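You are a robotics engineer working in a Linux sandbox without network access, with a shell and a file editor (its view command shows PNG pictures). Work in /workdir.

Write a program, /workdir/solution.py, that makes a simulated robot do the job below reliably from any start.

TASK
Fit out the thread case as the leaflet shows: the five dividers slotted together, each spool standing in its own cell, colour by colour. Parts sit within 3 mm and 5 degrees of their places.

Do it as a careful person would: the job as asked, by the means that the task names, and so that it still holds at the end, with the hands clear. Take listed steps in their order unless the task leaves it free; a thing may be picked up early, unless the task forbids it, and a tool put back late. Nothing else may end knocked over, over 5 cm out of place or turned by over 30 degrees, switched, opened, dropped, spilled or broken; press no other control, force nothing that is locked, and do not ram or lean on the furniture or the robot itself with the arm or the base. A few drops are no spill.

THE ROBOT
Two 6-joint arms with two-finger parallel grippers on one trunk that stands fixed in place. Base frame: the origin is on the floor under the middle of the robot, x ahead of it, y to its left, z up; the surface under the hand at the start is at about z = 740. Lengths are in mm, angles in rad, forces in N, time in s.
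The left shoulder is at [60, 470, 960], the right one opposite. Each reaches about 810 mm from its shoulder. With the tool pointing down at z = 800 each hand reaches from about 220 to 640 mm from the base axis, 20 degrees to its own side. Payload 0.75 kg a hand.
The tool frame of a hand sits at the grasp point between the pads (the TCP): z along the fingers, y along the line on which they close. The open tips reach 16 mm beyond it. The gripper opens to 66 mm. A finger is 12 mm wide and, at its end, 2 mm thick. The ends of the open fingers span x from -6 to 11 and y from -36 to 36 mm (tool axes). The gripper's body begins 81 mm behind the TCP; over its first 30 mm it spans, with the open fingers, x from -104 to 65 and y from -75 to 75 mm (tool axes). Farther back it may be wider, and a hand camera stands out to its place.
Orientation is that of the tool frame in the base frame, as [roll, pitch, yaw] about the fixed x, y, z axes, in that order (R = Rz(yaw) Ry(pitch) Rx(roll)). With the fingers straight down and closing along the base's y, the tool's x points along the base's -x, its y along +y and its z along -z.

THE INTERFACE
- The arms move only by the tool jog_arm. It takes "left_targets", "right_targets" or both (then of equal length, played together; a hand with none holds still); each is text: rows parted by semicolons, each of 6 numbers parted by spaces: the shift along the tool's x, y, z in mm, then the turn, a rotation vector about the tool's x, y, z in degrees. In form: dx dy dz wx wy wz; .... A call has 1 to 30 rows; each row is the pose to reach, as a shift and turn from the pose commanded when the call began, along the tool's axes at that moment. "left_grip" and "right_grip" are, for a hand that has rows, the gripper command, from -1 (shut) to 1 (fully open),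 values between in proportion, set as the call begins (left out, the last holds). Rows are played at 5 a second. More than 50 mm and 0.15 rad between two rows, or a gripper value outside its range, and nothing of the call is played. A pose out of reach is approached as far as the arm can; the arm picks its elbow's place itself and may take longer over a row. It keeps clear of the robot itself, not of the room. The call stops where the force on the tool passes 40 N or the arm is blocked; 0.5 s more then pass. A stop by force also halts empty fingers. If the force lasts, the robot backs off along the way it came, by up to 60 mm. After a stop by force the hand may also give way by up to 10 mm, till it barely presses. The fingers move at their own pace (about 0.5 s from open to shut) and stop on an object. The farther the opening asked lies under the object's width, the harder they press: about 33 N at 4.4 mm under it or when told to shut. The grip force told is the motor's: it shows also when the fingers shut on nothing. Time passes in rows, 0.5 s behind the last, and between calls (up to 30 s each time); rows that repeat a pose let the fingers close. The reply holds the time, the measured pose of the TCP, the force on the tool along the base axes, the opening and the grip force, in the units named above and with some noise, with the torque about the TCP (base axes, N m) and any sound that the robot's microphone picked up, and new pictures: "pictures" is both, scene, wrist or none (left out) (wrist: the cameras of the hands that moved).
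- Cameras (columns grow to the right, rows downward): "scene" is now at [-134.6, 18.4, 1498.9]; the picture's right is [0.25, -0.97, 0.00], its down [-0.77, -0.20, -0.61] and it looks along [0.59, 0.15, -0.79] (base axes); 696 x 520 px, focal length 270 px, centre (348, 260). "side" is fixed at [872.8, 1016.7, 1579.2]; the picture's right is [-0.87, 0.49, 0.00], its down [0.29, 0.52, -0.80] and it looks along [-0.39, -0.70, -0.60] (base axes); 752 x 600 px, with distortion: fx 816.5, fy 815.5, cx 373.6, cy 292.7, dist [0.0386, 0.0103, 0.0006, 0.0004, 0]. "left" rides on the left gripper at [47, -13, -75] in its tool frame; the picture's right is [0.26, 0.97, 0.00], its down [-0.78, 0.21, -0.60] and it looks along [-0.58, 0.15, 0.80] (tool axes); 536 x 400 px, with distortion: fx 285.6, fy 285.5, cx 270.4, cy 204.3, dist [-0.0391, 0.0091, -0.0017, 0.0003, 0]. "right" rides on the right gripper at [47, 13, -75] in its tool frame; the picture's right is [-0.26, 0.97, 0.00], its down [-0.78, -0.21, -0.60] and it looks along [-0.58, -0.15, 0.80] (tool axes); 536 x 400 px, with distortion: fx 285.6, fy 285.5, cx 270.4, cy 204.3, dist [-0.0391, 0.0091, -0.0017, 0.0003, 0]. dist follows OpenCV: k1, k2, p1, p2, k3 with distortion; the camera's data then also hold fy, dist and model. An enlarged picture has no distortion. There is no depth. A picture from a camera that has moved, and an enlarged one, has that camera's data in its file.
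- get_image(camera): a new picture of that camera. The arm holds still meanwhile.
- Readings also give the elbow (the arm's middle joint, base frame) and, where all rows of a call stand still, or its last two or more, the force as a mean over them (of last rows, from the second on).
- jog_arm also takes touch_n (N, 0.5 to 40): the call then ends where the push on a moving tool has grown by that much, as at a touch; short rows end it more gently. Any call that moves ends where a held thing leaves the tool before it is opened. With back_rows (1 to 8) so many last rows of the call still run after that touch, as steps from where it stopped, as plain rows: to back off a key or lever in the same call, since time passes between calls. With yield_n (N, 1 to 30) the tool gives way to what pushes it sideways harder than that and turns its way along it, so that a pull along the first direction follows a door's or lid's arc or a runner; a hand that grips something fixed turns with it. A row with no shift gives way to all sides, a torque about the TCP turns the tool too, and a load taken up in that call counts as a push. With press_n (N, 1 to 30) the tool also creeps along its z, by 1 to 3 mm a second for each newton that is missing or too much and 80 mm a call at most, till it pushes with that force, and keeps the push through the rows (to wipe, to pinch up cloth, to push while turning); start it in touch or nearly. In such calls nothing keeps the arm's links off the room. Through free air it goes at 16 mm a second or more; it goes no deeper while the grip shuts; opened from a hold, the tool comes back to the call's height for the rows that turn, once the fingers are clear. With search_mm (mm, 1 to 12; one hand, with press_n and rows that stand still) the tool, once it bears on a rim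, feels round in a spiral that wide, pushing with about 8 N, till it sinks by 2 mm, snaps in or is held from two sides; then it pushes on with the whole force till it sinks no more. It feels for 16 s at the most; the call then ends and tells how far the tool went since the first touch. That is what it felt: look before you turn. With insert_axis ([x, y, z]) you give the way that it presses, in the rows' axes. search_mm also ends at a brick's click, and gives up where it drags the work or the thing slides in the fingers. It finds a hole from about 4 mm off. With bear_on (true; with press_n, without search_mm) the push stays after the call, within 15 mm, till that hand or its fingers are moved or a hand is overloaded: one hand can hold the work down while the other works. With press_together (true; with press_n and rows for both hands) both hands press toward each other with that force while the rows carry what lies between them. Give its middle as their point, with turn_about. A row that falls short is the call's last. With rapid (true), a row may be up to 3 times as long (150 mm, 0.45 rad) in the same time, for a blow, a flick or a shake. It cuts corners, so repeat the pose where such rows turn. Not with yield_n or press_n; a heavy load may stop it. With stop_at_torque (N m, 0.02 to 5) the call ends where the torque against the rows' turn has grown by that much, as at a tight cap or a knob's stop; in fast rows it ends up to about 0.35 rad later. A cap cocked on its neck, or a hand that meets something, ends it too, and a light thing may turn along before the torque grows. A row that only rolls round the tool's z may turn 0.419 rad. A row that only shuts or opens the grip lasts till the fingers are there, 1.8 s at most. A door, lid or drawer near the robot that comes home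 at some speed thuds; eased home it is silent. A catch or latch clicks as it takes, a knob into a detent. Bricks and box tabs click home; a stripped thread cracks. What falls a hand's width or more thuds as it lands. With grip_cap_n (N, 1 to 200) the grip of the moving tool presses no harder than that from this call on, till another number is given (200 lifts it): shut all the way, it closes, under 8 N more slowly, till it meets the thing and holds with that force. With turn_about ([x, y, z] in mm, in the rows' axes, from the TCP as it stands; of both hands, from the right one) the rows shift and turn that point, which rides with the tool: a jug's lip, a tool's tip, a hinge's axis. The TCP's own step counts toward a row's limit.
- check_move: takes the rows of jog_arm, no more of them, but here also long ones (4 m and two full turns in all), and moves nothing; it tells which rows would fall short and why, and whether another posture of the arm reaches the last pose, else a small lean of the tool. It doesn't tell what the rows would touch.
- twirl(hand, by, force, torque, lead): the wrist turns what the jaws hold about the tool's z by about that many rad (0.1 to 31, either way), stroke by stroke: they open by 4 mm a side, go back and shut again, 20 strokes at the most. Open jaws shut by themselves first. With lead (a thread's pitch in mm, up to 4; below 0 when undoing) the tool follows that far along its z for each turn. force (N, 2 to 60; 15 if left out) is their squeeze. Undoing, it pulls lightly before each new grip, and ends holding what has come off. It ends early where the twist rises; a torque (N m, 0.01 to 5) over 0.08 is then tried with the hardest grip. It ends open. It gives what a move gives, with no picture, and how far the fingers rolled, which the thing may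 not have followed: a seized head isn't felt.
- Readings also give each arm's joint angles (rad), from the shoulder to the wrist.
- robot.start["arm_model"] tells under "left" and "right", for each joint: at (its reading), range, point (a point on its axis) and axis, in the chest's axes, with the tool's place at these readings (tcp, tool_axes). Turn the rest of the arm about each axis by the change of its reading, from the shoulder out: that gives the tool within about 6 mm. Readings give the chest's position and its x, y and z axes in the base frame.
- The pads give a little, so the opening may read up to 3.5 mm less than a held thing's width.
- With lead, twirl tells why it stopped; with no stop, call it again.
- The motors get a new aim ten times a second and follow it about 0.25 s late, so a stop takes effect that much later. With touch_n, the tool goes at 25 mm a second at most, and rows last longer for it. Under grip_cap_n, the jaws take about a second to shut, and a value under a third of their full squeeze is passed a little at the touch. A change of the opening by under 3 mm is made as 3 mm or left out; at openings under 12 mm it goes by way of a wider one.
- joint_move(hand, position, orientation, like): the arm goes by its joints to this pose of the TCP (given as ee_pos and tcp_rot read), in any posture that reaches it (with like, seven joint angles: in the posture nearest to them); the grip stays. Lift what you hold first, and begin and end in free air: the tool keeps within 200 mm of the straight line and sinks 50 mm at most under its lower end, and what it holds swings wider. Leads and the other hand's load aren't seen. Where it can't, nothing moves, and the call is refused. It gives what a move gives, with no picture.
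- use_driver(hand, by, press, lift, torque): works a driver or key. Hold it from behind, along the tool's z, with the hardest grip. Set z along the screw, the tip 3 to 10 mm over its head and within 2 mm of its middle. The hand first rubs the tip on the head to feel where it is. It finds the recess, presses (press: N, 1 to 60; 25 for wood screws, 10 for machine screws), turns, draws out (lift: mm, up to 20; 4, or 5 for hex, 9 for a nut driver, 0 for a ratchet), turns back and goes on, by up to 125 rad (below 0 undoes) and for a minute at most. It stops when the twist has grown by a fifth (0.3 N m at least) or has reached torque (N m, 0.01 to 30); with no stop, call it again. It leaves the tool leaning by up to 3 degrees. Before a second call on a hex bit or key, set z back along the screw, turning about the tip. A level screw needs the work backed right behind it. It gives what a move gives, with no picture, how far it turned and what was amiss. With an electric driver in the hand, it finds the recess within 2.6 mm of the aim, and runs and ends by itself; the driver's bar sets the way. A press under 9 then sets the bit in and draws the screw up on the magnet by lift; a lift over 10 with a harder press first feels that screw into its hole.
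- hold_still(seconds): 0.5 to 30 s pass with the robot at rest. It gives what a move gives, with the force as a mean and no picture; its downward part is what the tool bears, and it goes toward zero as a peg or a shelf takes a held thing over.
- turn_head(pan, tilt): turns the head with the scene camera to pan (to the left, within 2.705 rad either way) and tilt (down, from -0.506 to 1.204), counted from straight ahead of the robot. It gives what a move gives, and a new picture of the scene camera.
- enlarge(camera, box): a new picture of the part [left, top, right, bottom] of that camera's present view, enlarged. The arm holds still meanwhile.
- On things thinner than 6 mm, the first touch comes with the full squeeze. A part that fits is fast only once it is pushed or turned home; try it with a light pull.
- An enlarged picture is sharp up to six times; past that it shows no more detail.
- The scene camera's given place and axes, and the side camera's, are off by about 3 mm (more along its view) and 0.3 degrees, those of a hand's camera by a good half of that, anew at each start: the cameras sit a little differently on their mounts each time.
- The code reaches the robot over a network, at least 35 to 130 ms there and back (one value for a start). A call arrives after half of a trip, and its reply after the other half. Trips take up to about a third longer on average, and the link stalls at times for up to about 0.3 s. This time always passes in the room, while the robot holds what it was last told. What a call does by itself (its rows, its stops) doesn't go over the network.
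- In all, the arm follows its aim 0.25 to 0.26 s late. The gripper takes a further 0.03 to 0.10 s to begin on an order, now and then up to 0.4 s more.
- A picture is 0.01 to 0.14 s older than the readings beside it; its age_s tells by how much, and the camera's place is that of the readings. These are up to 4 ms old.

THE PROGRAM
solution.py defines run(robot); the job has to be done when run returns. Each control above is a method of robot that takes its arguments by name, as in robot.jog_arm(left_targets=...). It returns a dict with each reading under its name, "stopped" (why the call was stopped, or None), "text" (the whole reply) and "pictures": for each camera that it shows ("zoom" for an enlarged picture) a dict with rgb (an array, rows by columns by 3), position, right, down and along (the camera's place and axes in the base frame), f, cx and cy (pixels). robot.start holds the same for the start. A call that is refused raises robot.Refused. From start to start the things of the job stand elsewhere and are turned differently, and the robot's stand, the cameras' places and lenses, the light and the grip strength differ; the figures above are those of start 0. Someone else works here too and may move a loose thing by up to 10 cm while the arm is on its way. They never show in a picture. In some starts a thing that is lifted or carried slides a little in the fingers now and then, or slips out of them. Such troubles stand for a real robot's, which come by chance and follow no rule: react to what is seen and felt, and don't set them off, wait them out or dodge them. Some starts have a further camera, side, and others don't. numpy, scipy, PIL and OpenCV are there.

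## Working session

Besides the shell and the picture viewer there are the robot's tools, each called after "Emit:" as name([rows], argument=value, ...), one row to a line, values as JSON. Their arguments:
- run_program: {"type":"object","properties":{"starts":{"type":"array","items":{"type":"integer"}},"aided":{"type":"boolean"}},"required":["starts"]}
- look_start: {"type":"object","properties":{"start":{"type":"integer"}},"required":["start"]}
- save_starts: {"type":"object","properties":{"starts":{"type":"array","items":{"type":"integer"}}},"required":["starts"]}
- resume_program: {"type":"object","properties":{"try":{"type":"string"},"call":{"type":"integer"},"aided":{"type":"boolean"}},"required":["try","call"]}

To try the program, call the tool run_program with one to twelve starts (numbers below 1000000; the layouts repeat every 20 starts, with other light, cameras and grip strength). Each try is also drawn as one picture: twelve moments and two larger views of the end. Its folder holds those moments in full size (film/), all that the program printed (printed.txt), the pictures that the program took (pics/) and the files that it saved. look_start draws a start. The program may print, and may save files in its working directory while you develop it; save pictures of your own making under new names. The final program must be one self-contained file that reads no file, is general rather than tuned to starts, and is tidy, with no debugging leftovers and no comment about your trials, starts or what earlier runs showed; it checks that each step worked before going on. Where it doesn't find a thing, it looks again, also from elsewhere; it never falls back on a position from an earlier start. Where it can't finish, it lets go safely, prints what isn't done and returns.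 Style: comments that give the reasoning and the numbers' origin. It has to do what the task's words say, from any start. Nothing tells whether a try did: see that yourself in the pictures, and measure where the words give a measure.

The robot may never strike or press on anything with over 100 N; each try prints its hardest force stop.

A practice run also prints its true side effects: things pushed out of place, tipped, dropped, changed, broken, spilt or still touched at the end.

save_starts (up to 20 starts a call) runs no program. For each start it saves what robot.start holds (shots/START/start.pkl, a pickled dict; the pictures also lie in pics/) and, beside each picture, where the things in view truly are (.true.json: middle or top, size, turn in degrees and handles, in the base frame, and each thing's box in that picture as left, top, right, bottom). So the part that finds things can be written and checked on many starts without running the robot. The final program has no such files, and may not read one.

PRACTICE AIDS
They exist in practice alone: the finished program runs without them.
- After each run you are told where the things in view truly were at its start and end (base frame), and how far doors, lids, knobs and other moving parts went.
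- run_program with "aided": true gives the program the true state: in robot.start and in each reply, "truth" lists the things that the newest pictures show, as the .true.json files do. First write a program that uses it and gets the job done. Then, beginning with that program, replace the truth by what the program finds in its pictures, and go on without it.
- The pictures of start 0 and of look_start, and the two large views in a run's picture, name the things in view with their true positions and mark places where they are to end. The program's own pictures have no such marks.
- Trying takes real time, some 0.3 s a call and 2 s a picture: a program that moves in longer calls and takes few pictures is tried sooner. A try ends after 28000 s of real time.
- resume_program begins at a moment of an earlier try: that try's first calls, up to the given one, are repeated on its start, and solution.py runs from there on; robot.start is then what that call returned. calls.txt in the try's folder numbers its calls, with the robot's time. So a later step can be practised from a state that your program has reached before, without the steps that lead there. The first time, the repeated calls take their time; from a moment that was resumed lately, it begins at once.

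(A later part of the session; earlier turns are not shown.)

```bash
cd /workdir && cat build.sh && cat solution.py && wc -l src/*.py && ls dev runs
```

```text
#!/bin/sh
cd /workdir; cat src/*.py > dev/sol.py
import sys; sys.path.insert(0,'/workdir/dev')
from harness import go as run
   68 src/a_head.py
  226 src/b_shapes.py
  249 src/c_fit.py
   83 src/c_gfind.py
  257 src/d_arm.py
  309 src/e_room.py
  182 src/f_moves.py
  250 src/g_job.py
  224 src/h_job.py
 1848 total
dev:
__pycache__
basic.py
cal_004_start10.pkl
cal_004_start6.pkl
colstat.py
dry.py
ed.py
fmt.sh
harness.py
jplot.py
mkrooms.py
o1
o2
plot.py
redo.py
resurvey.py
rooms.pkl
s1.py
s2.py
score.py
see.py
show.py
slots.py
sol.py
t1.py
t2.py
t3.py
t4.py
t5.py
t6.py
t_arm.py
t_case.py
t_find.py
t_replay.py
util.py
why.py

runs:
002_start0
002_start1
003_start0
004_start10
004_start6
005_start6
006_start20
006_start21
006_start22
006_start23
006_start24
006_start25
006_start26
006_start27
006_start28
006_start29
007_start30
007_start31
007_start32
007_start33
007_start34
007_start35
007_start36
007_start37
007_start38
007_start39
008_start2
009_start1
009_start19
010_start17
010_start19
010_start3
010_start8
011_start40
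011_start43
011_start47
011_start49
011_start50
011_start53
```

```bash
cd /workdir && cat src/a_head.py src/b_shapes.py
```

```text
"""Fit out the thread case: slot in the five dividers, then stand the twelve spools in their cells."""

import collections
import contextlib
import functools
import itertools

import cv2
import numpy as np
from scipy.spatial.transform import Rotation

cv2.setNumThreads(1)

# ---------------------------------------------------------------------------------------------
# Poses: 4 x 4 matrices in mm. A twist is a shift (mm) and a rotation vector (rad).
# ---------------------------------------------------------------------------------------------

X, Y, Z = np.eye(3)
DEG = np.pi / 180
inv, norm = np.linalg.inv, np.linalg.norm


def unit(v):
    return v / np.maximum(norm(v, axis=-1, keepdims=True), 1e-12)


def frame(rot, pos):
    pose = np.eye(4)
    pose[:3, :3], pose[:3, 3] = rot, pos
    return pose


def shift(x=0.0, y=0.0, z=0.0):
    return frame(np.eye(3), (x, y, z))


def turn(vector):
    return frame(cv2.Rodrigues(np.asarray(vector, float))[0], 0)


def carry(pose, points):
    return np.asarray(points, float) @ pose[:3, :3].T + pose[:3, 3]


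def twist_to(goal, pose):
    """The twist, in base axes and about the pose's own origin, that takes pose to goal."""
    spin = Rotation.from_matrix(goal[:3, :3] @ pose[:3, :3].T).as_rotvec()
    return np.r_[goal[:3, 3] - pose[:3, 3], spin]


def twisted(pose, twist, about=None):
    about = pose[:3, 3] if about is None else about
    return shift(*(about + twist[:3])) @ turn(twist[3:]) @ shift(*-about) @ pose


def heading(vector):
    return np.arctan2(vector[1], vector[0])


def wrapped(angle):
    return (angle + np.pi) % (2 * np.pi) - np.pi


def lean(pose):
    """The angle between the pose's z axis and straight up."""
    return np.arccos(np.clip(pose[2, 2], -1, 1))


# ---------------------------------------------------------------------------------------------
# The parts: sizes and colours, measured in enlarged pictures of them.
# ---------------------------------------------------------------------------------------------

TABLE = 740.0                       # height of the table top, from the task
PITCH = 52.0                        # from cell to cell: 48 mm of cell and 4 mm of divider
RIM, FLOOR, FEET = 42.0, 12.0, 4.0  # heights in the case, above the table
INNER, OUTER = (102.0, 76.0), (114.0, 88.0)     # half sizes of the case
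GROOVE = (5.0, 5.0)                 # width and depth
SPOOL_HEIGHT = 60.0

# A tone is (mean of the logs of R, G and B; log R/G; log G/B). Shade and exposure change only
# the first figure, and the cameras' casts move the other two by about 0.05.
TONES = {
    "table": (4.60, 0.02, 0.18), "board": (4.55, 0.18, 0.45), "felt": (3.70, 0.00, 0.30),
    "oak": (4.25, 0.43, 0.62), "birch": (4.60, 0.22, 0.54), "core": (4.60, 0.10, 0.24),
    "bore": (3.90, 0.08, 0.20), "brass": (4.10, 0.35, 1.00), "baize": (3.50, -0.05, 0.38),
    "paper": (4.80, 0.08, 0.27), "ink": (4.10, 0.17, 0.39), "robot": (3.80, 0.05, 0.10),
    "red": (3.85, 1.12, 0.21), "orange": (4.15, 0.68, 1.00), "yellow": (4.28, 0.23, 1.37),
    "green": (3.92, -0.50, 0.90), "teal": (4.05, -0.90, 0.23), "blue": (4.00, -0.20, -0.44),
    "purple": (4.15, 0.55, -0.47), "pink": (4.45, 0.56, 0.03), "brown": (3.75, 0.35, 0.46),
    "white": (4.85, 0.06, 0.25), "grey": (4.38, 0.05, 0.19), "black": (3.40, 0.07, 0.20),
}
STUFF = {name: number for number, name in enumerate(TONES)}
TONE = np.array(list(TONES.values()), np.float32)
# Strong colours pale in shade and in glare, so they are allowed to stray farther.
TONE_SPREAD = np.c_[np.full(len(TONE), 0.55),
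                    0.07 + 0.17 * abs(TONE[:, 1:] - TONE[0, 1:])].astype(np.float32)
SCATTER = np.random.default_rng(0).uniform(size=(400, 3))       # for sampling a volume


class Boxes:
    """A shape made of boxes along its own axes, each (stuff, x0, x1, y0, y1, z0, z1)."""

    def __init__(self, boxes, plain=()):
        self.stuff = np.array([STUFF[box[0]] for box in boxes])
        spans = np.sort(np.array([box[1:] for box in boxes], np.float32).reshape(-1, 3, 2))
        self.low, self.high = spans[..., 0], spans[..., 1]
        self.half = (self.high.max(0) - self.low.min(0)) / 2
        self.middle, self.radius = self.low.min(0) + self.half, norm(self.half)
        self.edges = [(np.insert(corner, axis, span[axis, 0]), axis, np.ptp(span[axis]))
                      for span, box in zip(spans, boxes) if box[0] not in plain
                      for axis in range(3)
                      for corner in itertools.product(*np.delete(span, axis, 0))]

    def outline(self, eye, step):
        """Points about a step apart on all edges, and the edges' directions there."""
        start, axis, length = (np.array(column) for column in zip(*self.edges))
        count = np.maximum(np.round(length / step), 1).astype(int)
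        edge = np.repeat(np.arange(len(count)), count)
        along = (np.arange(len(edge)) - (np.cumsum(count) - count)[edge] + 0.5) / count[edge]
        way = np.eye(3)[axis[edge]]
        return start[edge] + way * (along * length[edge])[:, None], way

    def cast(self, eye, rays):
        """For each ray the distance to the shape (inf if it misses), the stuff and the face."""
        slope = np.ascontiguousarray(1 / np.where(rays == 0, 1e-9, rays).T, np.float32)[:, None]
        a, b = (np.ascontiguousarray((ends - eye).T, np.float32)[..., None] * slope
                for ends in (self.low, self.high))
        near = np.minimum(a, b)
        enter = near.max(0)
        enter[(enter > np.maximum(a, b).min(0)) | (enter < 0)] = np.inf
        ray, box = np.arange(len(rays)), enter.argmin(0)
        return enter[box, ray], self.stuff[box], near[:, box, ray].argmax(0)

    def inside(self, stuff):
        boxes = np.resize(np.flatnonzero(self.stuff == stuff), len(SCATTER))
        return self.low[boxes] + SCATTER * (self.high - self.low)[boxes]

    def distance(self, points):
        gap = np.maximum(self.low - points[:, None], points[:, None] - self.high)
        return (norm(np.maximum(gap, 0), axis=2) + np.minimum(gap.max(2), 0)).min(1)


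class Drums:
    """A shape made of cone sections round its own z axis, each (stuff, z0, z1, r0, r1)."""

    def __init__(self, drums):
        self.stuff = np.array([STUFF[drum[0]] for drum in drums])
        self.drums = np.array([drum[1:] for drum in drums], float)
        self.half = np.array([self.drums[:, 2:].max()] * 2 + [self.drums[:, 1].max() / 2])
        self.middle, self.radius = Z * self.half, norm(self.half[1:])

    def outline(self, eye, step):
        points, ways = [], []
        for z0, z1, r0, r1 in self.drums:
            for z, r in ((z0, r0), (z1, r1)):
                angle = np.linspace(0, 2 * np.pi, max(12, int(2 * np.pi * r / step)), False)
                points.append(np.c_[r * np.cos(angle), r * np.sin(angle), 0 * angle + z])
                ways.append(np.c_[-np.sin(angle), np.cos(angle), 0 * angle])
            # The two lines along which the line of sight grazes the mantle.
            graze = (r0 + (r1 - r0) * (eye[2] - z0) / (z1 - z0)) / max(norm(eye[:2]), 1e-6)
            for angle in heading(eye) + np.arccos([graze] * 2) * (1, -1) if abs(graze) < 1 else ():
                out = np.array([np.cos(angle), np.sin(angle), 0])
                line = (r1 - r0) * out + (z1 - z0) * Z
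                count = max(1, round(norm(line) / step))
                points.append(r0 * out + z0 * Z + np.outer(np.arange(count) + 0.5, line / count))
                ways.append(np.tile(unit(line), (count, 1)))
        return np.vstack(points), np.vstack(ways)

    def cast(self, eye, rays):
        z0, z1, r0, r1 = self.drums.T
        taper = (r1 - r0) / (z1 - z0)
        flat, rise = rays[:, :2], rays[:, 2:] + 1e-12
        at_eye = r0 + taper * (eye[2] - z0)
        square, cross, far = (flat ** 2).sum(1)[:, None], flat @ eye[:2, None], eye[:2] @ eye[:2]
        a, b = square - (taper * rise) ** 2, cross - at_eye * taper * rise
        root = b * b - a * (far - at_eye ** 2)
        mantle = (-b - np.sqrt(abs(root))) / a
        height = eye[2] + mantle * rise
        mantle[(root < 0) | (height < z0) | (height > z1)] = np.inf
        cap = (np.where(rise < 0, z1, z0) - eye[2]) / rise
        cap[far + 2 * cap * cross + cap ** 2 * square > np.where(rise < 0, r1, r0) ** 2] = np.inf
        both = np.c_[mantle, cap]
        both[both < 0] = np.inf
        face = both.argmin(1)
        return both[np.arange(len(rays)), face], self.stuff[face % len(z0)], face

    def inside(self, stuff):
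        drums = self.drums[self.stuff == stuff]
        size = drums[:, 2:].max() * np.sqrt(2)
        return (SCATTER - (0.5, 0.5, 0)) * (size, size, np.ptp(drums[:, :2])) + Z * drums[0, 0]

    def distance(self, points):
        z0, z1, r0, r1 = self.drums.T
        out = norm(points[:, :2], axis=1)[:, None] - np.maximum(r0, r1)
        over = np.maximum(z0 - points[:, 2:], points[:, 2:] - z1)
        outside = np.hypot(np.maximum(out, 0), np.maximum(over, 0))
        return (outside + np.minimum(np.maximum(out, over), 0)).min(1)


def between(half, cuts, width):
    """The pieces that are left of -half..half after slots of that width are cut out."""
    ends = [-half, *(cut + side * width / 2 for cut in cuts for side in (-1, 1)), half]
    return zip(ends[::2], ends[1::2])


SHORT_AT, LONG_AT = (-PITCH, 0.0, PITCH), (-PITCH / 2, PITCH / 2)


def case_shape():
    """Origin on the table under its middle, x along the long side, the knob towards -y."""
    (ix, iy), (ox, oy), (width, depth) = INNER, OUTER, GROOVE
    boxes = [("felt", -ix - depth, ix + depth, -iy - depth, iy + depth, FEET + 1, FLOOR),
             ("brass", -9, 9, -oy, -oy - 18, 15, 33)]
    for s in (-1, 1):
        boxes += [("oak", -ox, ox, s * (iy + depth), s * oy, FEET, RIM),
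                  ("oak", s * (ix + depth), s * ox, -oy, oy, FEET, RIM)]
        boxes += [("oak", a, b, s * iy, s * (iy + depth), FLOOR, RIM)
                  for a, b in between(ix + depth, SHORT_AT, width)]
        boxes += [("oak", s * ix, s * (ix + depth), a, b, FLOOR, RIM)
                  for a, b in between(iy, LONG_AT, width)]
    return Boxes(boxes, plain=("brass",))


def divider_shape(long):
    """Origin in the middle, x along it, z up. Long ones are notched above, short ones below."""
    half, cuts, up = (106.5, SHORT_AT, 15) if long else (80.5, LONG_AT, -15)
    return Boxes([("birch", -half, half, -2, 2, -up, 0)]
                 + [("birch", a, b, -2, 2, 0, up) for a, b in between(half, cuts, GROOVE[0])])


RACK_AT = (-72.0, 72.0, -36.0, 0.0, 36.0)       # the rack's slots: two long ones, three short ones
PLANK = 8.0                                     # thickness of the rack's base and of the board
COMB = 18.0                                     # height of the rack's two slotted bars


def rack_shape():
    """Origin in the middle of the underside, x along the dividers."""
    return Boxes([("birch", -124.8, 124.8, -94.8, 94.8, 0, PLANK - 0.5),
                  ("baize", -118.8, 118.8, -88.8, 88.8, 1, PLANK)]
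                 + [("oak", x - 5, x + 5, a, b, PLANK, COMB) for x in (-58, 58)
                    for a, b in between(84.5, sorted(RACK_AT), 5)])


def board_shape():
    return Boxes([("board", -140, 140, -104, 104, 0, PLANK)])


LEANING = shift(z=5) @ turn(Y * 30 * DEG)       # how the leaflet stands on its foot


def leaflet_shape():
    """An A3 card, origin in the middle of its lower edge, with its eight drawings as patches."""
    drawings = [(-151, 69, 46, 36), (-50, 72, 40, 26), (52, 59, 40, 26), (153, 59, 40, 26)]
    drawings += [(y, 191, 40, 26) for y in (-151, -50, 52, 153)]
    return Boxes([("paper", 0, 8, -212, 212, -2, 303)]
                 + [("ink", -0.1, 1, y - w, y + w, z - h, z + h) for y, z, w, h in drawings],
                 plain=("ink",))


def spool_shape(colour):
    """Origin in the middle of the foot, z up: flange, thread, shoulder, tube and its bore."""
    return Drums([("core", 0, 2.5, 18, 18), (colour, 3.5, 8, 15.8, 16.8), (colour, 8, 50, 16.8, 16.8),
                  (colour, 50, 55, 16.8, 15), ("core", 55, SPOOL_HEIGHT, 5.7, 5.7),
                  ("bore", 59.9, SPOOL_HEIGHT + 0.01, 4.2, 4.2)])


LYING = shift(-SPOOL_HEIGHT / 2, 0, 18) @ turn(Y * 91.4 * DEG)    # on its flange and its shoulder
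HALF_TURN = turn(Z * np.pi)


class Body:
    def __init__(self, name, shape, pose=None, on=None):
        self.name, self.shape, self.pose = name, shape, pose
        self.on = on                # the body or arm that carries it; None for the table
        self.slot = None            # once it is seated: its pose in the case
        self.source = None          # where it was last picked up

    @property
    def middle(self):
        return carry(self.pose, self.shape.middle)

    def distance(self, points):
        return self.shape.distance(carry(inv(self.pose), np.atleast_2d(points)))

    def upended(self, pose):
        return pose @ twisted(np.eye(4), np.r_[0, 0, 0, Y * np.pi], self.shape.middle)


# The deck that the arms stand on; it juts out over the table's edge.
DECK = Body("deck", Boxes([("robot", -300, 181, -640, 640, 788, 834)]
                         + [("robot", -30, 150, y - 90, y + 90, 834, 1000) for y in (-470, 470)]),
            np.eye(4))
```

```bash
cd /workdir && cat src/c_fit.py src/c_gfind.py
```

```text
# ---------------------------------------------------------------------------------------------
# Measuring: the parts' edges are drawn into the pictures and moved until they meet the real ones.
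# ---------------------------------------------------------------------------------------------

def tones(rgb):
    r, g, b = np.moveaxis(np.log(rgb + np.float32(6)), -1, 0)     # 6: above the cameras' grain
    return np.stack([(r + g + b) / 3, r - g, g - b], -1)


def likeness(tone, stuff):
    """0..1: how well tones pass for that stuff; long-tailed, since shadows are tinted."""
    expected = TONE[stuff]
    off = tone - expected
    # The 6 that is added before the log makes a colour paler in deep shade.
    pale = (1 - 6 * np.exp(-tone[..., :1])) / (1 - 6 * np.exp(-expected[..., :1]))
    off[..., 1:] += expected[..., 1:] * (1 - pale)
    off[..., 0] = np.maximum(off[..., 0], 0.5 * off[..., 0] - 0.3)     # shade can be deep
    return (1 + ((off / TONE_SPREAD[stuff]) ** 2).sum(-1) / 8) ** -3


class Picture:
    def __init__(self, data, balance=1.0):
        self.rgb = np.asarray(data["rgb"], np.float32) * np.float32(balance)
        self.size = np.array(self.rgb.shape[1::-1])
        self.focal = np.array([data["f"], data.get("fy", data["f"])])
        self.centre = np.array([data["cx"], data["cy"]]) - 0.5     # the data count from a corner
        self.dist = np.array(data.get("dist", np.zeros(5)), float)
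        u, _, v = np.linalg.svd(np.c_[data["right"], data["down"], data["along"]])
        self.pose = frame(u @ v, data["position"])
        self.hidden = np.zeros(self.rgb.shape[:2], np.uint8)      # where the robot is in the way

    def project(self, points):
        """The pixels of points in the base frame, and their depths."""
        local = (np.atleast_2d(points) - self.pose[:3, 3]) @ self.pose[:3, :3]
        x, y = (local[:, :2] / np.maximum(local[:, 2:], 1)).T
        k1, k2, p1, p2, k3 = self.dist
        r2 = np.minimum(x * x + y * y, 2)
        gain = 1 + r2 * (k1 + r2 * (k2 + r2 * k3)) + 2 * np.clip(p1 * y + p2 * x, -0.01, 0.01)
        return np.c_[x * gain + p2 * r2, y * gain + p1 * r2] * self.focal + self.centre, local[:, 2]

    def rays(self, pixels):
        flat = (np.reshape(pixels, (-1, 1, 2)) - self.centre) / self.focal
        flat = cv2.undistortPoints(flat, np.eye(3), self.dist)[:, 0]
        return unit(np.c_[flat, np.ones(len(flat))]) @ self.pose[:3, :3].T

    def shows(self, pixels):
        cell = np.clip(np.round(pixels), 0, self.size - 1).astype(int)
        inside = ((pixels > 1) & (pixels < self.size - 2)).all(-1)
        return inside & (self.hidden[cell[..., 1], cell[..., 0]] == 0)

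    def colours(self, pixels):
        return cv2.remap(self.rgb, pixels.astype(np.float32), None, cv2.INTER_LINEAR,
                         borderMode=cv2.BORDER_REPLICATE)

    def balance(self):
        """The gains that take out the camera's cast, by giving the table its known tone."""
        tone = tones(cv2.blur(self.rgb, (5, 5))[self.hidden == 0]) - TONE[STUFF["table"]]
        table = tone[(abs(tone) < (0.5, 0.14, 0.14)).all(1)]
        light, red, yellow = np.median(table, 0) if len(table) > 5000 else (0, 0, 0)
        return np.exp(-np.array([red, 0, -yellow]) + (red - yellow) / 3 - light)

    def hide(self, corners):
        """Leave out what lies behind the convex hull of these points."""
        pixels, depth = self.project(corners)
        if (depth > 1).sum() > 2:
            hull = cv2.convexHull(np.clip(pixels[depth > 1], -9000, 9000).astype(np.int32))
            cv2.fillConvexPoly(self.hidden, hull, 1)


def cast(bodies, eye, rays):
    """What each ray meets first: distance, stuff, and a number for the face (-1: the table)."""
    distance = np.full(len(rays), np.inf)
    stuff, face = np.full(len(rays), STUFF["table"]), np.full(len(rays), -1)
    for number, body in enumerate(bodies):
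        middle = body.middle - eye
        near = np.flatnonzero(middle @ middle - (rays @ middle) ** 2 < body.shape.radius ** 2)
        if len(near):
            hit = body.shape.cast(carry(inv(body.pose), eye), rays[near] @ body.pose[:3, :3])
            first = hit[0] < distance[near]
            near = near[first]
            distance[near], stuff[near] = hit[0][first], hit[1][first]
            face[near] = hit[2][first] + 100 * number
    return distance, stuff, face


class Edges:
    """Points on the edges of a body that a picture should show, each with the places across
    the edge where the picture has a step between the two colours that are to be expected."""

    CHOICES = 4

    def __init__(self, picture, body, bodies, reach, spacing):
        self.picture, self.body = picture, body
        self.count = 0
        eye = picture.pose[:3, 3]
        step = spacing * max(norm(body.middle - eye) - body.shape.radius / 2, 70) / picture.focal[0]
        local, ways = body.shape.outline(carry(inv(body.pose), eye), step)
        points = carry(body.pose, local)
        pixels, depth = picture.project(points)
        keep = np.flatnonzero(picture.shows(pixels) & (depth > 30))
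        sight = points[keep] - eye
        keep = keep[cast(bodies, eye, unit(sight))[0] > norm(sight, axis=1) - 1]
        if not len(keep):
            return
        along = picture.project(carry(body.pose, local[keep] + 0.1 * ways[keep]))[0] - pixels[keep]
        across = unit(along)[:, ::-1] * (1, -1)
        # Edges seen end on, or shared by two boxes, would count many times over.
        slant = np.round(heading(across.T) / (np.pi / 4)).astype(int) % 4
        cell = (pixels[keep] / (0.7 * spacing)).astype(int)
        sides = pixels[keep, None] + across[:, None] * np.array([-2.5, -0.4, 0.4, 2.5])[:, None]
        _, stuff, face = (a.reshape(-1, 4) for a in cast(bodies, eye, picture.rays(sides)))
        crease = stuff[:, 1] == stuff[:, 2]
        good = (stuff[:, 0] == stuff[:, 1]) & (stuff[:, 2] == stuff[:, 3])
        good &= ~crease | ((face[:, 1] != face[:, 2]) & (face[:, 0] == face[:, 1])
                           & (face[:, 2] == face[:, 3]) & (reach < 2))
        good &= (stuff != STUFF["brass"]).all(1) & picture.shows(sides).all(1)
        good = np.flatnonzero(good)
        good = good[np.unique(((cell[:, 0] * 1000 + cell[:, 1]) * 4 + slant)[good], return_index=True)[1]]
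        keep, self.count = keep[good], len(good)
        if self.count:
            self.local, self.pixels, self.across = local[keep], pixels[keep], across[good]
            self.crease = crease[good]
            self.reach = np.clip(reach * picture.focal[0] / depth[keep], 2.5, 90)
            self.search(stuff[good, 1, None], stuff[good, 2, None])

    def search(self, before, behind):
        half = int(self.reach.max()) + 4
        offsets = np.arange(-half, half + 1)
        line = self.pixels[:, None] + self.across[:, None] * offsets[:, None]
        aside = self.across[:, None, ::-1] * (1.2, -1.2)
        rgb = sum(self.picture.colours(line + k * aside) for k in (-1, 0, 1)) / 3
        self.faint = self.crease | (rgb[:, half - 3:half + 4].mean(2).max(1) < 28)
        slope = norm(rgb[:, 2:] - rgb[:, :-2], axis=2)
        left, mid, right = slope[:, :-2], slope[:, 1:-1], slope[:, 2:]
        seen = self.picture.shows(line)
        peak = (mid >= left) & (mid > right) & (mid > 2 + 0.01 * rgb[:, 2:-2].sum(2)) & seen[:, :-4] & seen[:, 4:]
        row, at = np.nonzero(peak & (abs(offsets[2:-2]) <= self.reach[:, None]))
        # The colours are taken 2 and 4 pixels off, since some cameras draw a rim round each edge.
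        a, b = (tones(rgb[row, np.clip(at + 2 + np.c_[[2, 4]] * side, 0, 2 * half)]) for side in (-1, 1))
        before, behind = before[row, 0], behind[row, 0]
        a_fits, b_fits = likeness(a, before), likeness(b, behind)
        # A shadow's edge has the same stuff on both sides, and a wrong edge has them swapped.
        rivals = (a_fits + likeness(a, behind)) * (b_fits + likeness(b, before))
        score = np.where(before == behind, 0.5, a_fits * b_fits / rivals) * (a_fits * b_fits) ** 0.25
        weight = np.zeros(mid.shape)
        weight[row, at] = score.max(0) * (1 - np.exp(-((a - b)[0] ** 2).sum(1) / 0.2 ** 2))
        place = offsets[2:-2] + 0.5 * (right - left) / np.maximum(2 * mid - left - right, 1e-3)
        best = np.argsort(-weight, axis=1)[:, :self.CHOICES]
        self.weight = np.take_along_axis(weight, best, 1)
        self.place = np.where(self.weight > 0, np.take_along_axis(place, best, 1), 0)

    def slopes(self, freedoms):
        """How many pixels each point moves across its edge for a unit of each freedom."""
        points = carry(self.body.pose, self.local)
        here = self.picture.project(points)[0]
        pull = np.stack([((self.picture.project(points + 0.01 * axis)[0] - here)
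                          * self.across).sum(1) / 0.01 for axis in (X, Y, Z)], 1)
        return np.hstack([((self.body in f.things) - (self.picture in f.things))
                          * np.c_[pull, np.cross(points - f.about, pull)] @ f.basis
                          for f in freedoms])


class Freedom:
    """Bodies and pictures that may move as one. Each column of basis is a twist about a point,
    by one standard deviation."""

    def __init__(self, things, about, basis):
        self.things, self.about, self.basis = things, np.array(about), basis
        self.moved, self.spread = np.zeros(6), None     # a fit's twist and its covariance


def leeway(things, mm, degrees, axes=np.eye(3)):
    """A freedom of so many mm along and degrees about axes through the first thing's origin."""
    spread = np.r_[np.broadcast_to(mm, 3), np.broadcast_to(degrees, 3) * DEG]
    return Freedom(things, things[0].pose[:3, 3], (np.kron(np.eye(2), axes) * spread)[:, spread > 0])


def sliding(things, mm, degrees):
    return leeway(things, (mm, mm, 0), (0, 0, degrees))


class Fit:
    """Moves things within their freedoms until the bodies' edges lie on those in the pictures.
    looks pairs each picture with the bodies to look for in it; bodies are all that may be in
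    the way or behind; reach is how far (mm) an edge may be from where it is expected."""

    def __init__(self, looks, bodies, freedoms, reach, guesses=1):
        sizes = [f.basis.shape[1] for f in freedoms]
        parts = [slice(end - size, end) for size, end in zip(sizes, np.cumsum(sizes))]
        self.moved, self.edges = np.zeros(sum(sizes)), []
        spread = np.eye(sum(sizes))
        reaches = [reach / 2.5 ** k for k in range(6) if reach / 2.5 ** k > 1.5] + [1.0]
        for reach in reaches:
            spacing = 9 if reach > 4 else 5
            self.edges = [edges for picture, wanted in looks for body in wanted
                          if (edges := Edges(picture, body, bodies, reach, spacing)).count]
            if not self.edges:
                break
            step, spread = self.solve(freedoms, guesses if reach == reaches[0] else 1)
            self.moved += step
            for freedom, part in zip(freedoms, parts):
                twist = freedom.basis @ step[part]
                for thing in freedom.things:
                    thing.pose = twisted(thing.pose, twist, freedom.about)
                freedom.about += twist[:3]
                freedom.moved += twist
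        for freedom, part in zip(freedoms, parts):
            freedom.spread = freedom.basis @ spread[part, part] @ freedom.basis.T

    def solve(self, freedoms, guesses):
        """Weighted least squares with soft matches that are drawn in step by step."""
        slopes = np.vstack([edges.slopes(freedoms) for edges in self.edges])
        place, weight, reach = (np.concatenate([getattr(edges, name) for edges in self.edges])
                                for name in ("place", "weight", "reach"))
        size = slopes.shape[1]

        def match(step, blur):
            share = weight * np.exp(-0.5 * ((place - (slopes @ step)[:, None]) / blur[:, None]) ** 2)
            total = share.sum(1)
            return (share * place).sum(1) / (total + 1e-12), total / (total + 0.08)

        starts = np.random.default_rng(0).normal(size=(guesses, size))
        starts *= 0.4 / np.sqrt(((slopes @ starts.T / reach[:, None]) ** 2).mean() + 0.16)
        starts[0] = 0
        found = []
        for step in starts:
            for part in (0.5, 0.35, 0.25, 0.2, 0.15, 0.12, 0.1, 0.1)[2 * bool(step.any()):]:
                blur = np.maximum(reach * part, 0.7)
                aim, trust = match(step, blur)
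                # Neighbouring points share their errors: about six count as one.
                rows = slopes.T * (trust / (6 * blur ** 2))
                spread = inv(rows @ slopes + np.eye(size))
                step = spread @ (rows @ aim - self.moved)
            found.append((trust.sum() - ((self.moved + step) ** 2).sum(), step, spread, trust))
        _, step, spread, trust = max(found, key=lambda result: result[0])
        ends = np.cumsum([edges.count for edges in self.edges])
        for edges, part in zip(self.edges, np.split(trust, ends)):
            edges.met = part > 0.4
        return step, spread

    def support(self, body=None, picture=None, credit=0):
        """The share of the expected outline that was found, and the number of points found. With
        a credit of some points, what is all but hidden passes for found."""
        met = [edges.met[edges.met & ~edges.crease | ~edges.faint] for edges in self.edges
               if body in (None, edges.body) and picture in (None, edges.picture)]
        met = np.concatenate(met + [[]])
        return (met.sum() + credit) / (len(met) + credit + 3), int(met.sum())


# ---------------------------------------------------------------------------------------------
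# Finding: where would a part explain the colours that the known things leave unexplained?
# ---------------------------------------------------------------------------------------------

class TopView:
    """Pictures from one camera, laid out on the plane of the table in steps of so many mm."""

    def __init__(self, pictures, step):
        self.eye, self.step = pictures[0].pose[:3, 3], step
        self.points = self.grid(np.arange(60, 1400, step), np.arange(-900, 900, step)) + Z * TABLE
        size = self.points.shape[:2]
        self.tone, self.rough = np.full(size + (3,), 4, np.float32), np.zeros(size, np.float32)
        self.seen = np.zeros(size, bool)
        for picture in pictures:
            pixels, depth = picture.project(self.points.reshape(-1, 3))
            pixels = np.clip(pixels, -9, 9000).reshape(*size, 2).astype(np.float32)
            shown = picture.shows(pixels) & (depth.reshape(size) > 30)
            tone = tones(cv2.GaussianBlur(picture.rgb, None, 1))
            grain = abs(tone[..., 0] - cv2.GaussianBlur(tone[..., 0], None, 2.5))
            rough = cv2.GaussianBlur(grain, None, 2) / np.median(grain)
            for layer, image in ((self.tone, tone), (self.rough, rough)):
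                layer[shown] = cv2.remap(image, pixels, None, cv2.INTER_LINEAR)[shown]
            self.seen |= shown

    @staticmethod
    def grid(xs, ys):
        return np.stack(np.meshgrid(xs, ys, 0.0, indexing="ij"), -1)[:, :, 0]

    def table(self):
        """The table top: the rectangle round all large, light patches of hardly any colour."""
        light, red, yellow = np.moveaxis(self.tone, -1, 0)
        like = self.seen & (light > 4.0) & (abs(red) < 0.15) & (yellow < 0.33)
        # The deck can shine as brightly, so the strip that it hides is left out, and 12 mm more.
        like[np.isfinite(cast([DECK], self.eye, unit(self.points[:, 0] * (X + Z) - 12 * X - self.eye))[0])] = 0
        like = cv2.morphologyEx(np.uint8(like & (self.points[..., 0] < 1000)), cv2.MORPH_OPEN, None)
        _, patch, figures, _ = cv2.connectedComponentsWithStats(like)
        large = (figures[:, cv2.CC_STAT_AREA] * self.step ** 2 > 250 ** 2)[patch] & (like > 0)
        middle, (a, b), angle = cv2.minAreaRect(np.float32(self.points[large, :2]))
        return Body("table", Boxes([("table", -a / 2, a / 2, -b / 2, b / 2, -900, 900)]),
                    shift(*middle, TABLE) @ turn(Z * angle * DEG))

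    def guesses(self, shape, rests, known, table, count):
        """The likeliest poses of a shape: each is one of the rests, shifted over the table."""
        stuff = np.zeros(self.seen.shape, int)
        stuff[self.seen] = cast(known, self.eye, unit(self.points[self.seen] - self.eye))[1]
        # The table and the board are smooth, which tells them from grey and white thread.
        smooth = np.isin(stuff, (STUFF["table"], STUFF["board"]))
        explained = likeness(self.tone, stuff) / (1 + smooth * (self.rough / 3) ** 4)
        beyond = table.distance(self.points.reshape(-1, 3)).reshape(stuff.shape)
        explained[np.isin(stuff, (STUFF["paper"], STUFF["ink"]))] = 1
        floor = beyond > 0
        explained[floor] = np.clip(3 * likeness(self.tone[floor], STUFF["oak"]), 0.15, 1)
        half = int(1.3 * shape.radius / self.step) + 4          # room for its slanted outline
        gain = {s: np.pad(self.seen * np.log((likeness(self.tone, s) + 0.1) / (explained + 0.1)),
                          3 * half).astype(np.float32) for s in set(shape.stuff)}
        around = self.grid(*[np.arange(-half, half + 1) * self.step] * 2).reshape(-1, 3)
        allowed = (beyond < 55) & (self.points[..., 0] < 860) & (abs(self.points[..., 1]) < 720)
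        found, block = [], 32                   # within a block the shape looks about the same
        for i, j in itertools.product(*(range(k.min(), k.max(), block) for k in allowed.nonzero())):
            sites = self.points[i:i + block, j:j + block]
            site = sites[len(sites) // 2, sites.shape[1] // 2]
            for rest in rests if self.seen[i:i + block + half, j:j + block].any() else ():
                pose = shift(*site) @ rest
                sight = carry(pose, shape.middle) - self.eye
                off = np.round((self.eye + sight * (TABLE - self.eye[2]) / sight[2] - site) / self.step)
                rays = unit(site + off * self.step + around - self.eye)
                stuff = cast([Body("", shape, pose)], self.eye, rays)[1].reshape(2 * half + 1, -1)
                a, b = np.clip(off[:2], -2 * half, 2 * half).astype(int) + (i, j) + 2 * half
                window = np.s_[a:a + len(sites) + 2 * half, b:b + sites.shape[1] + 2 * half]
                score = sum(cv2.matchTemplate(gain[s][window], np.float32(stuff == s), cv2.TM_CCORR)
                            for s in gain) * allowed[i:i + block, j:j + block]
                peaks = (score == cv2.dilate(score, np.ones((7, 7)))) & (score > 5)
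                found += [(s, shift(*p) @ rest) for s, p in zip(score[peaks], sites[peaks])]
        best = []
        for _, pose in sorted(found, key=lambda guess: -guess[0]):
            middle = carry(pose, shape.middle)
            if sum(norm(carry(other, shape.middle) - middle) < 40 for other in best) < 3:
                best.append(pose)
            if len(best) == count:
                break
        return best
```

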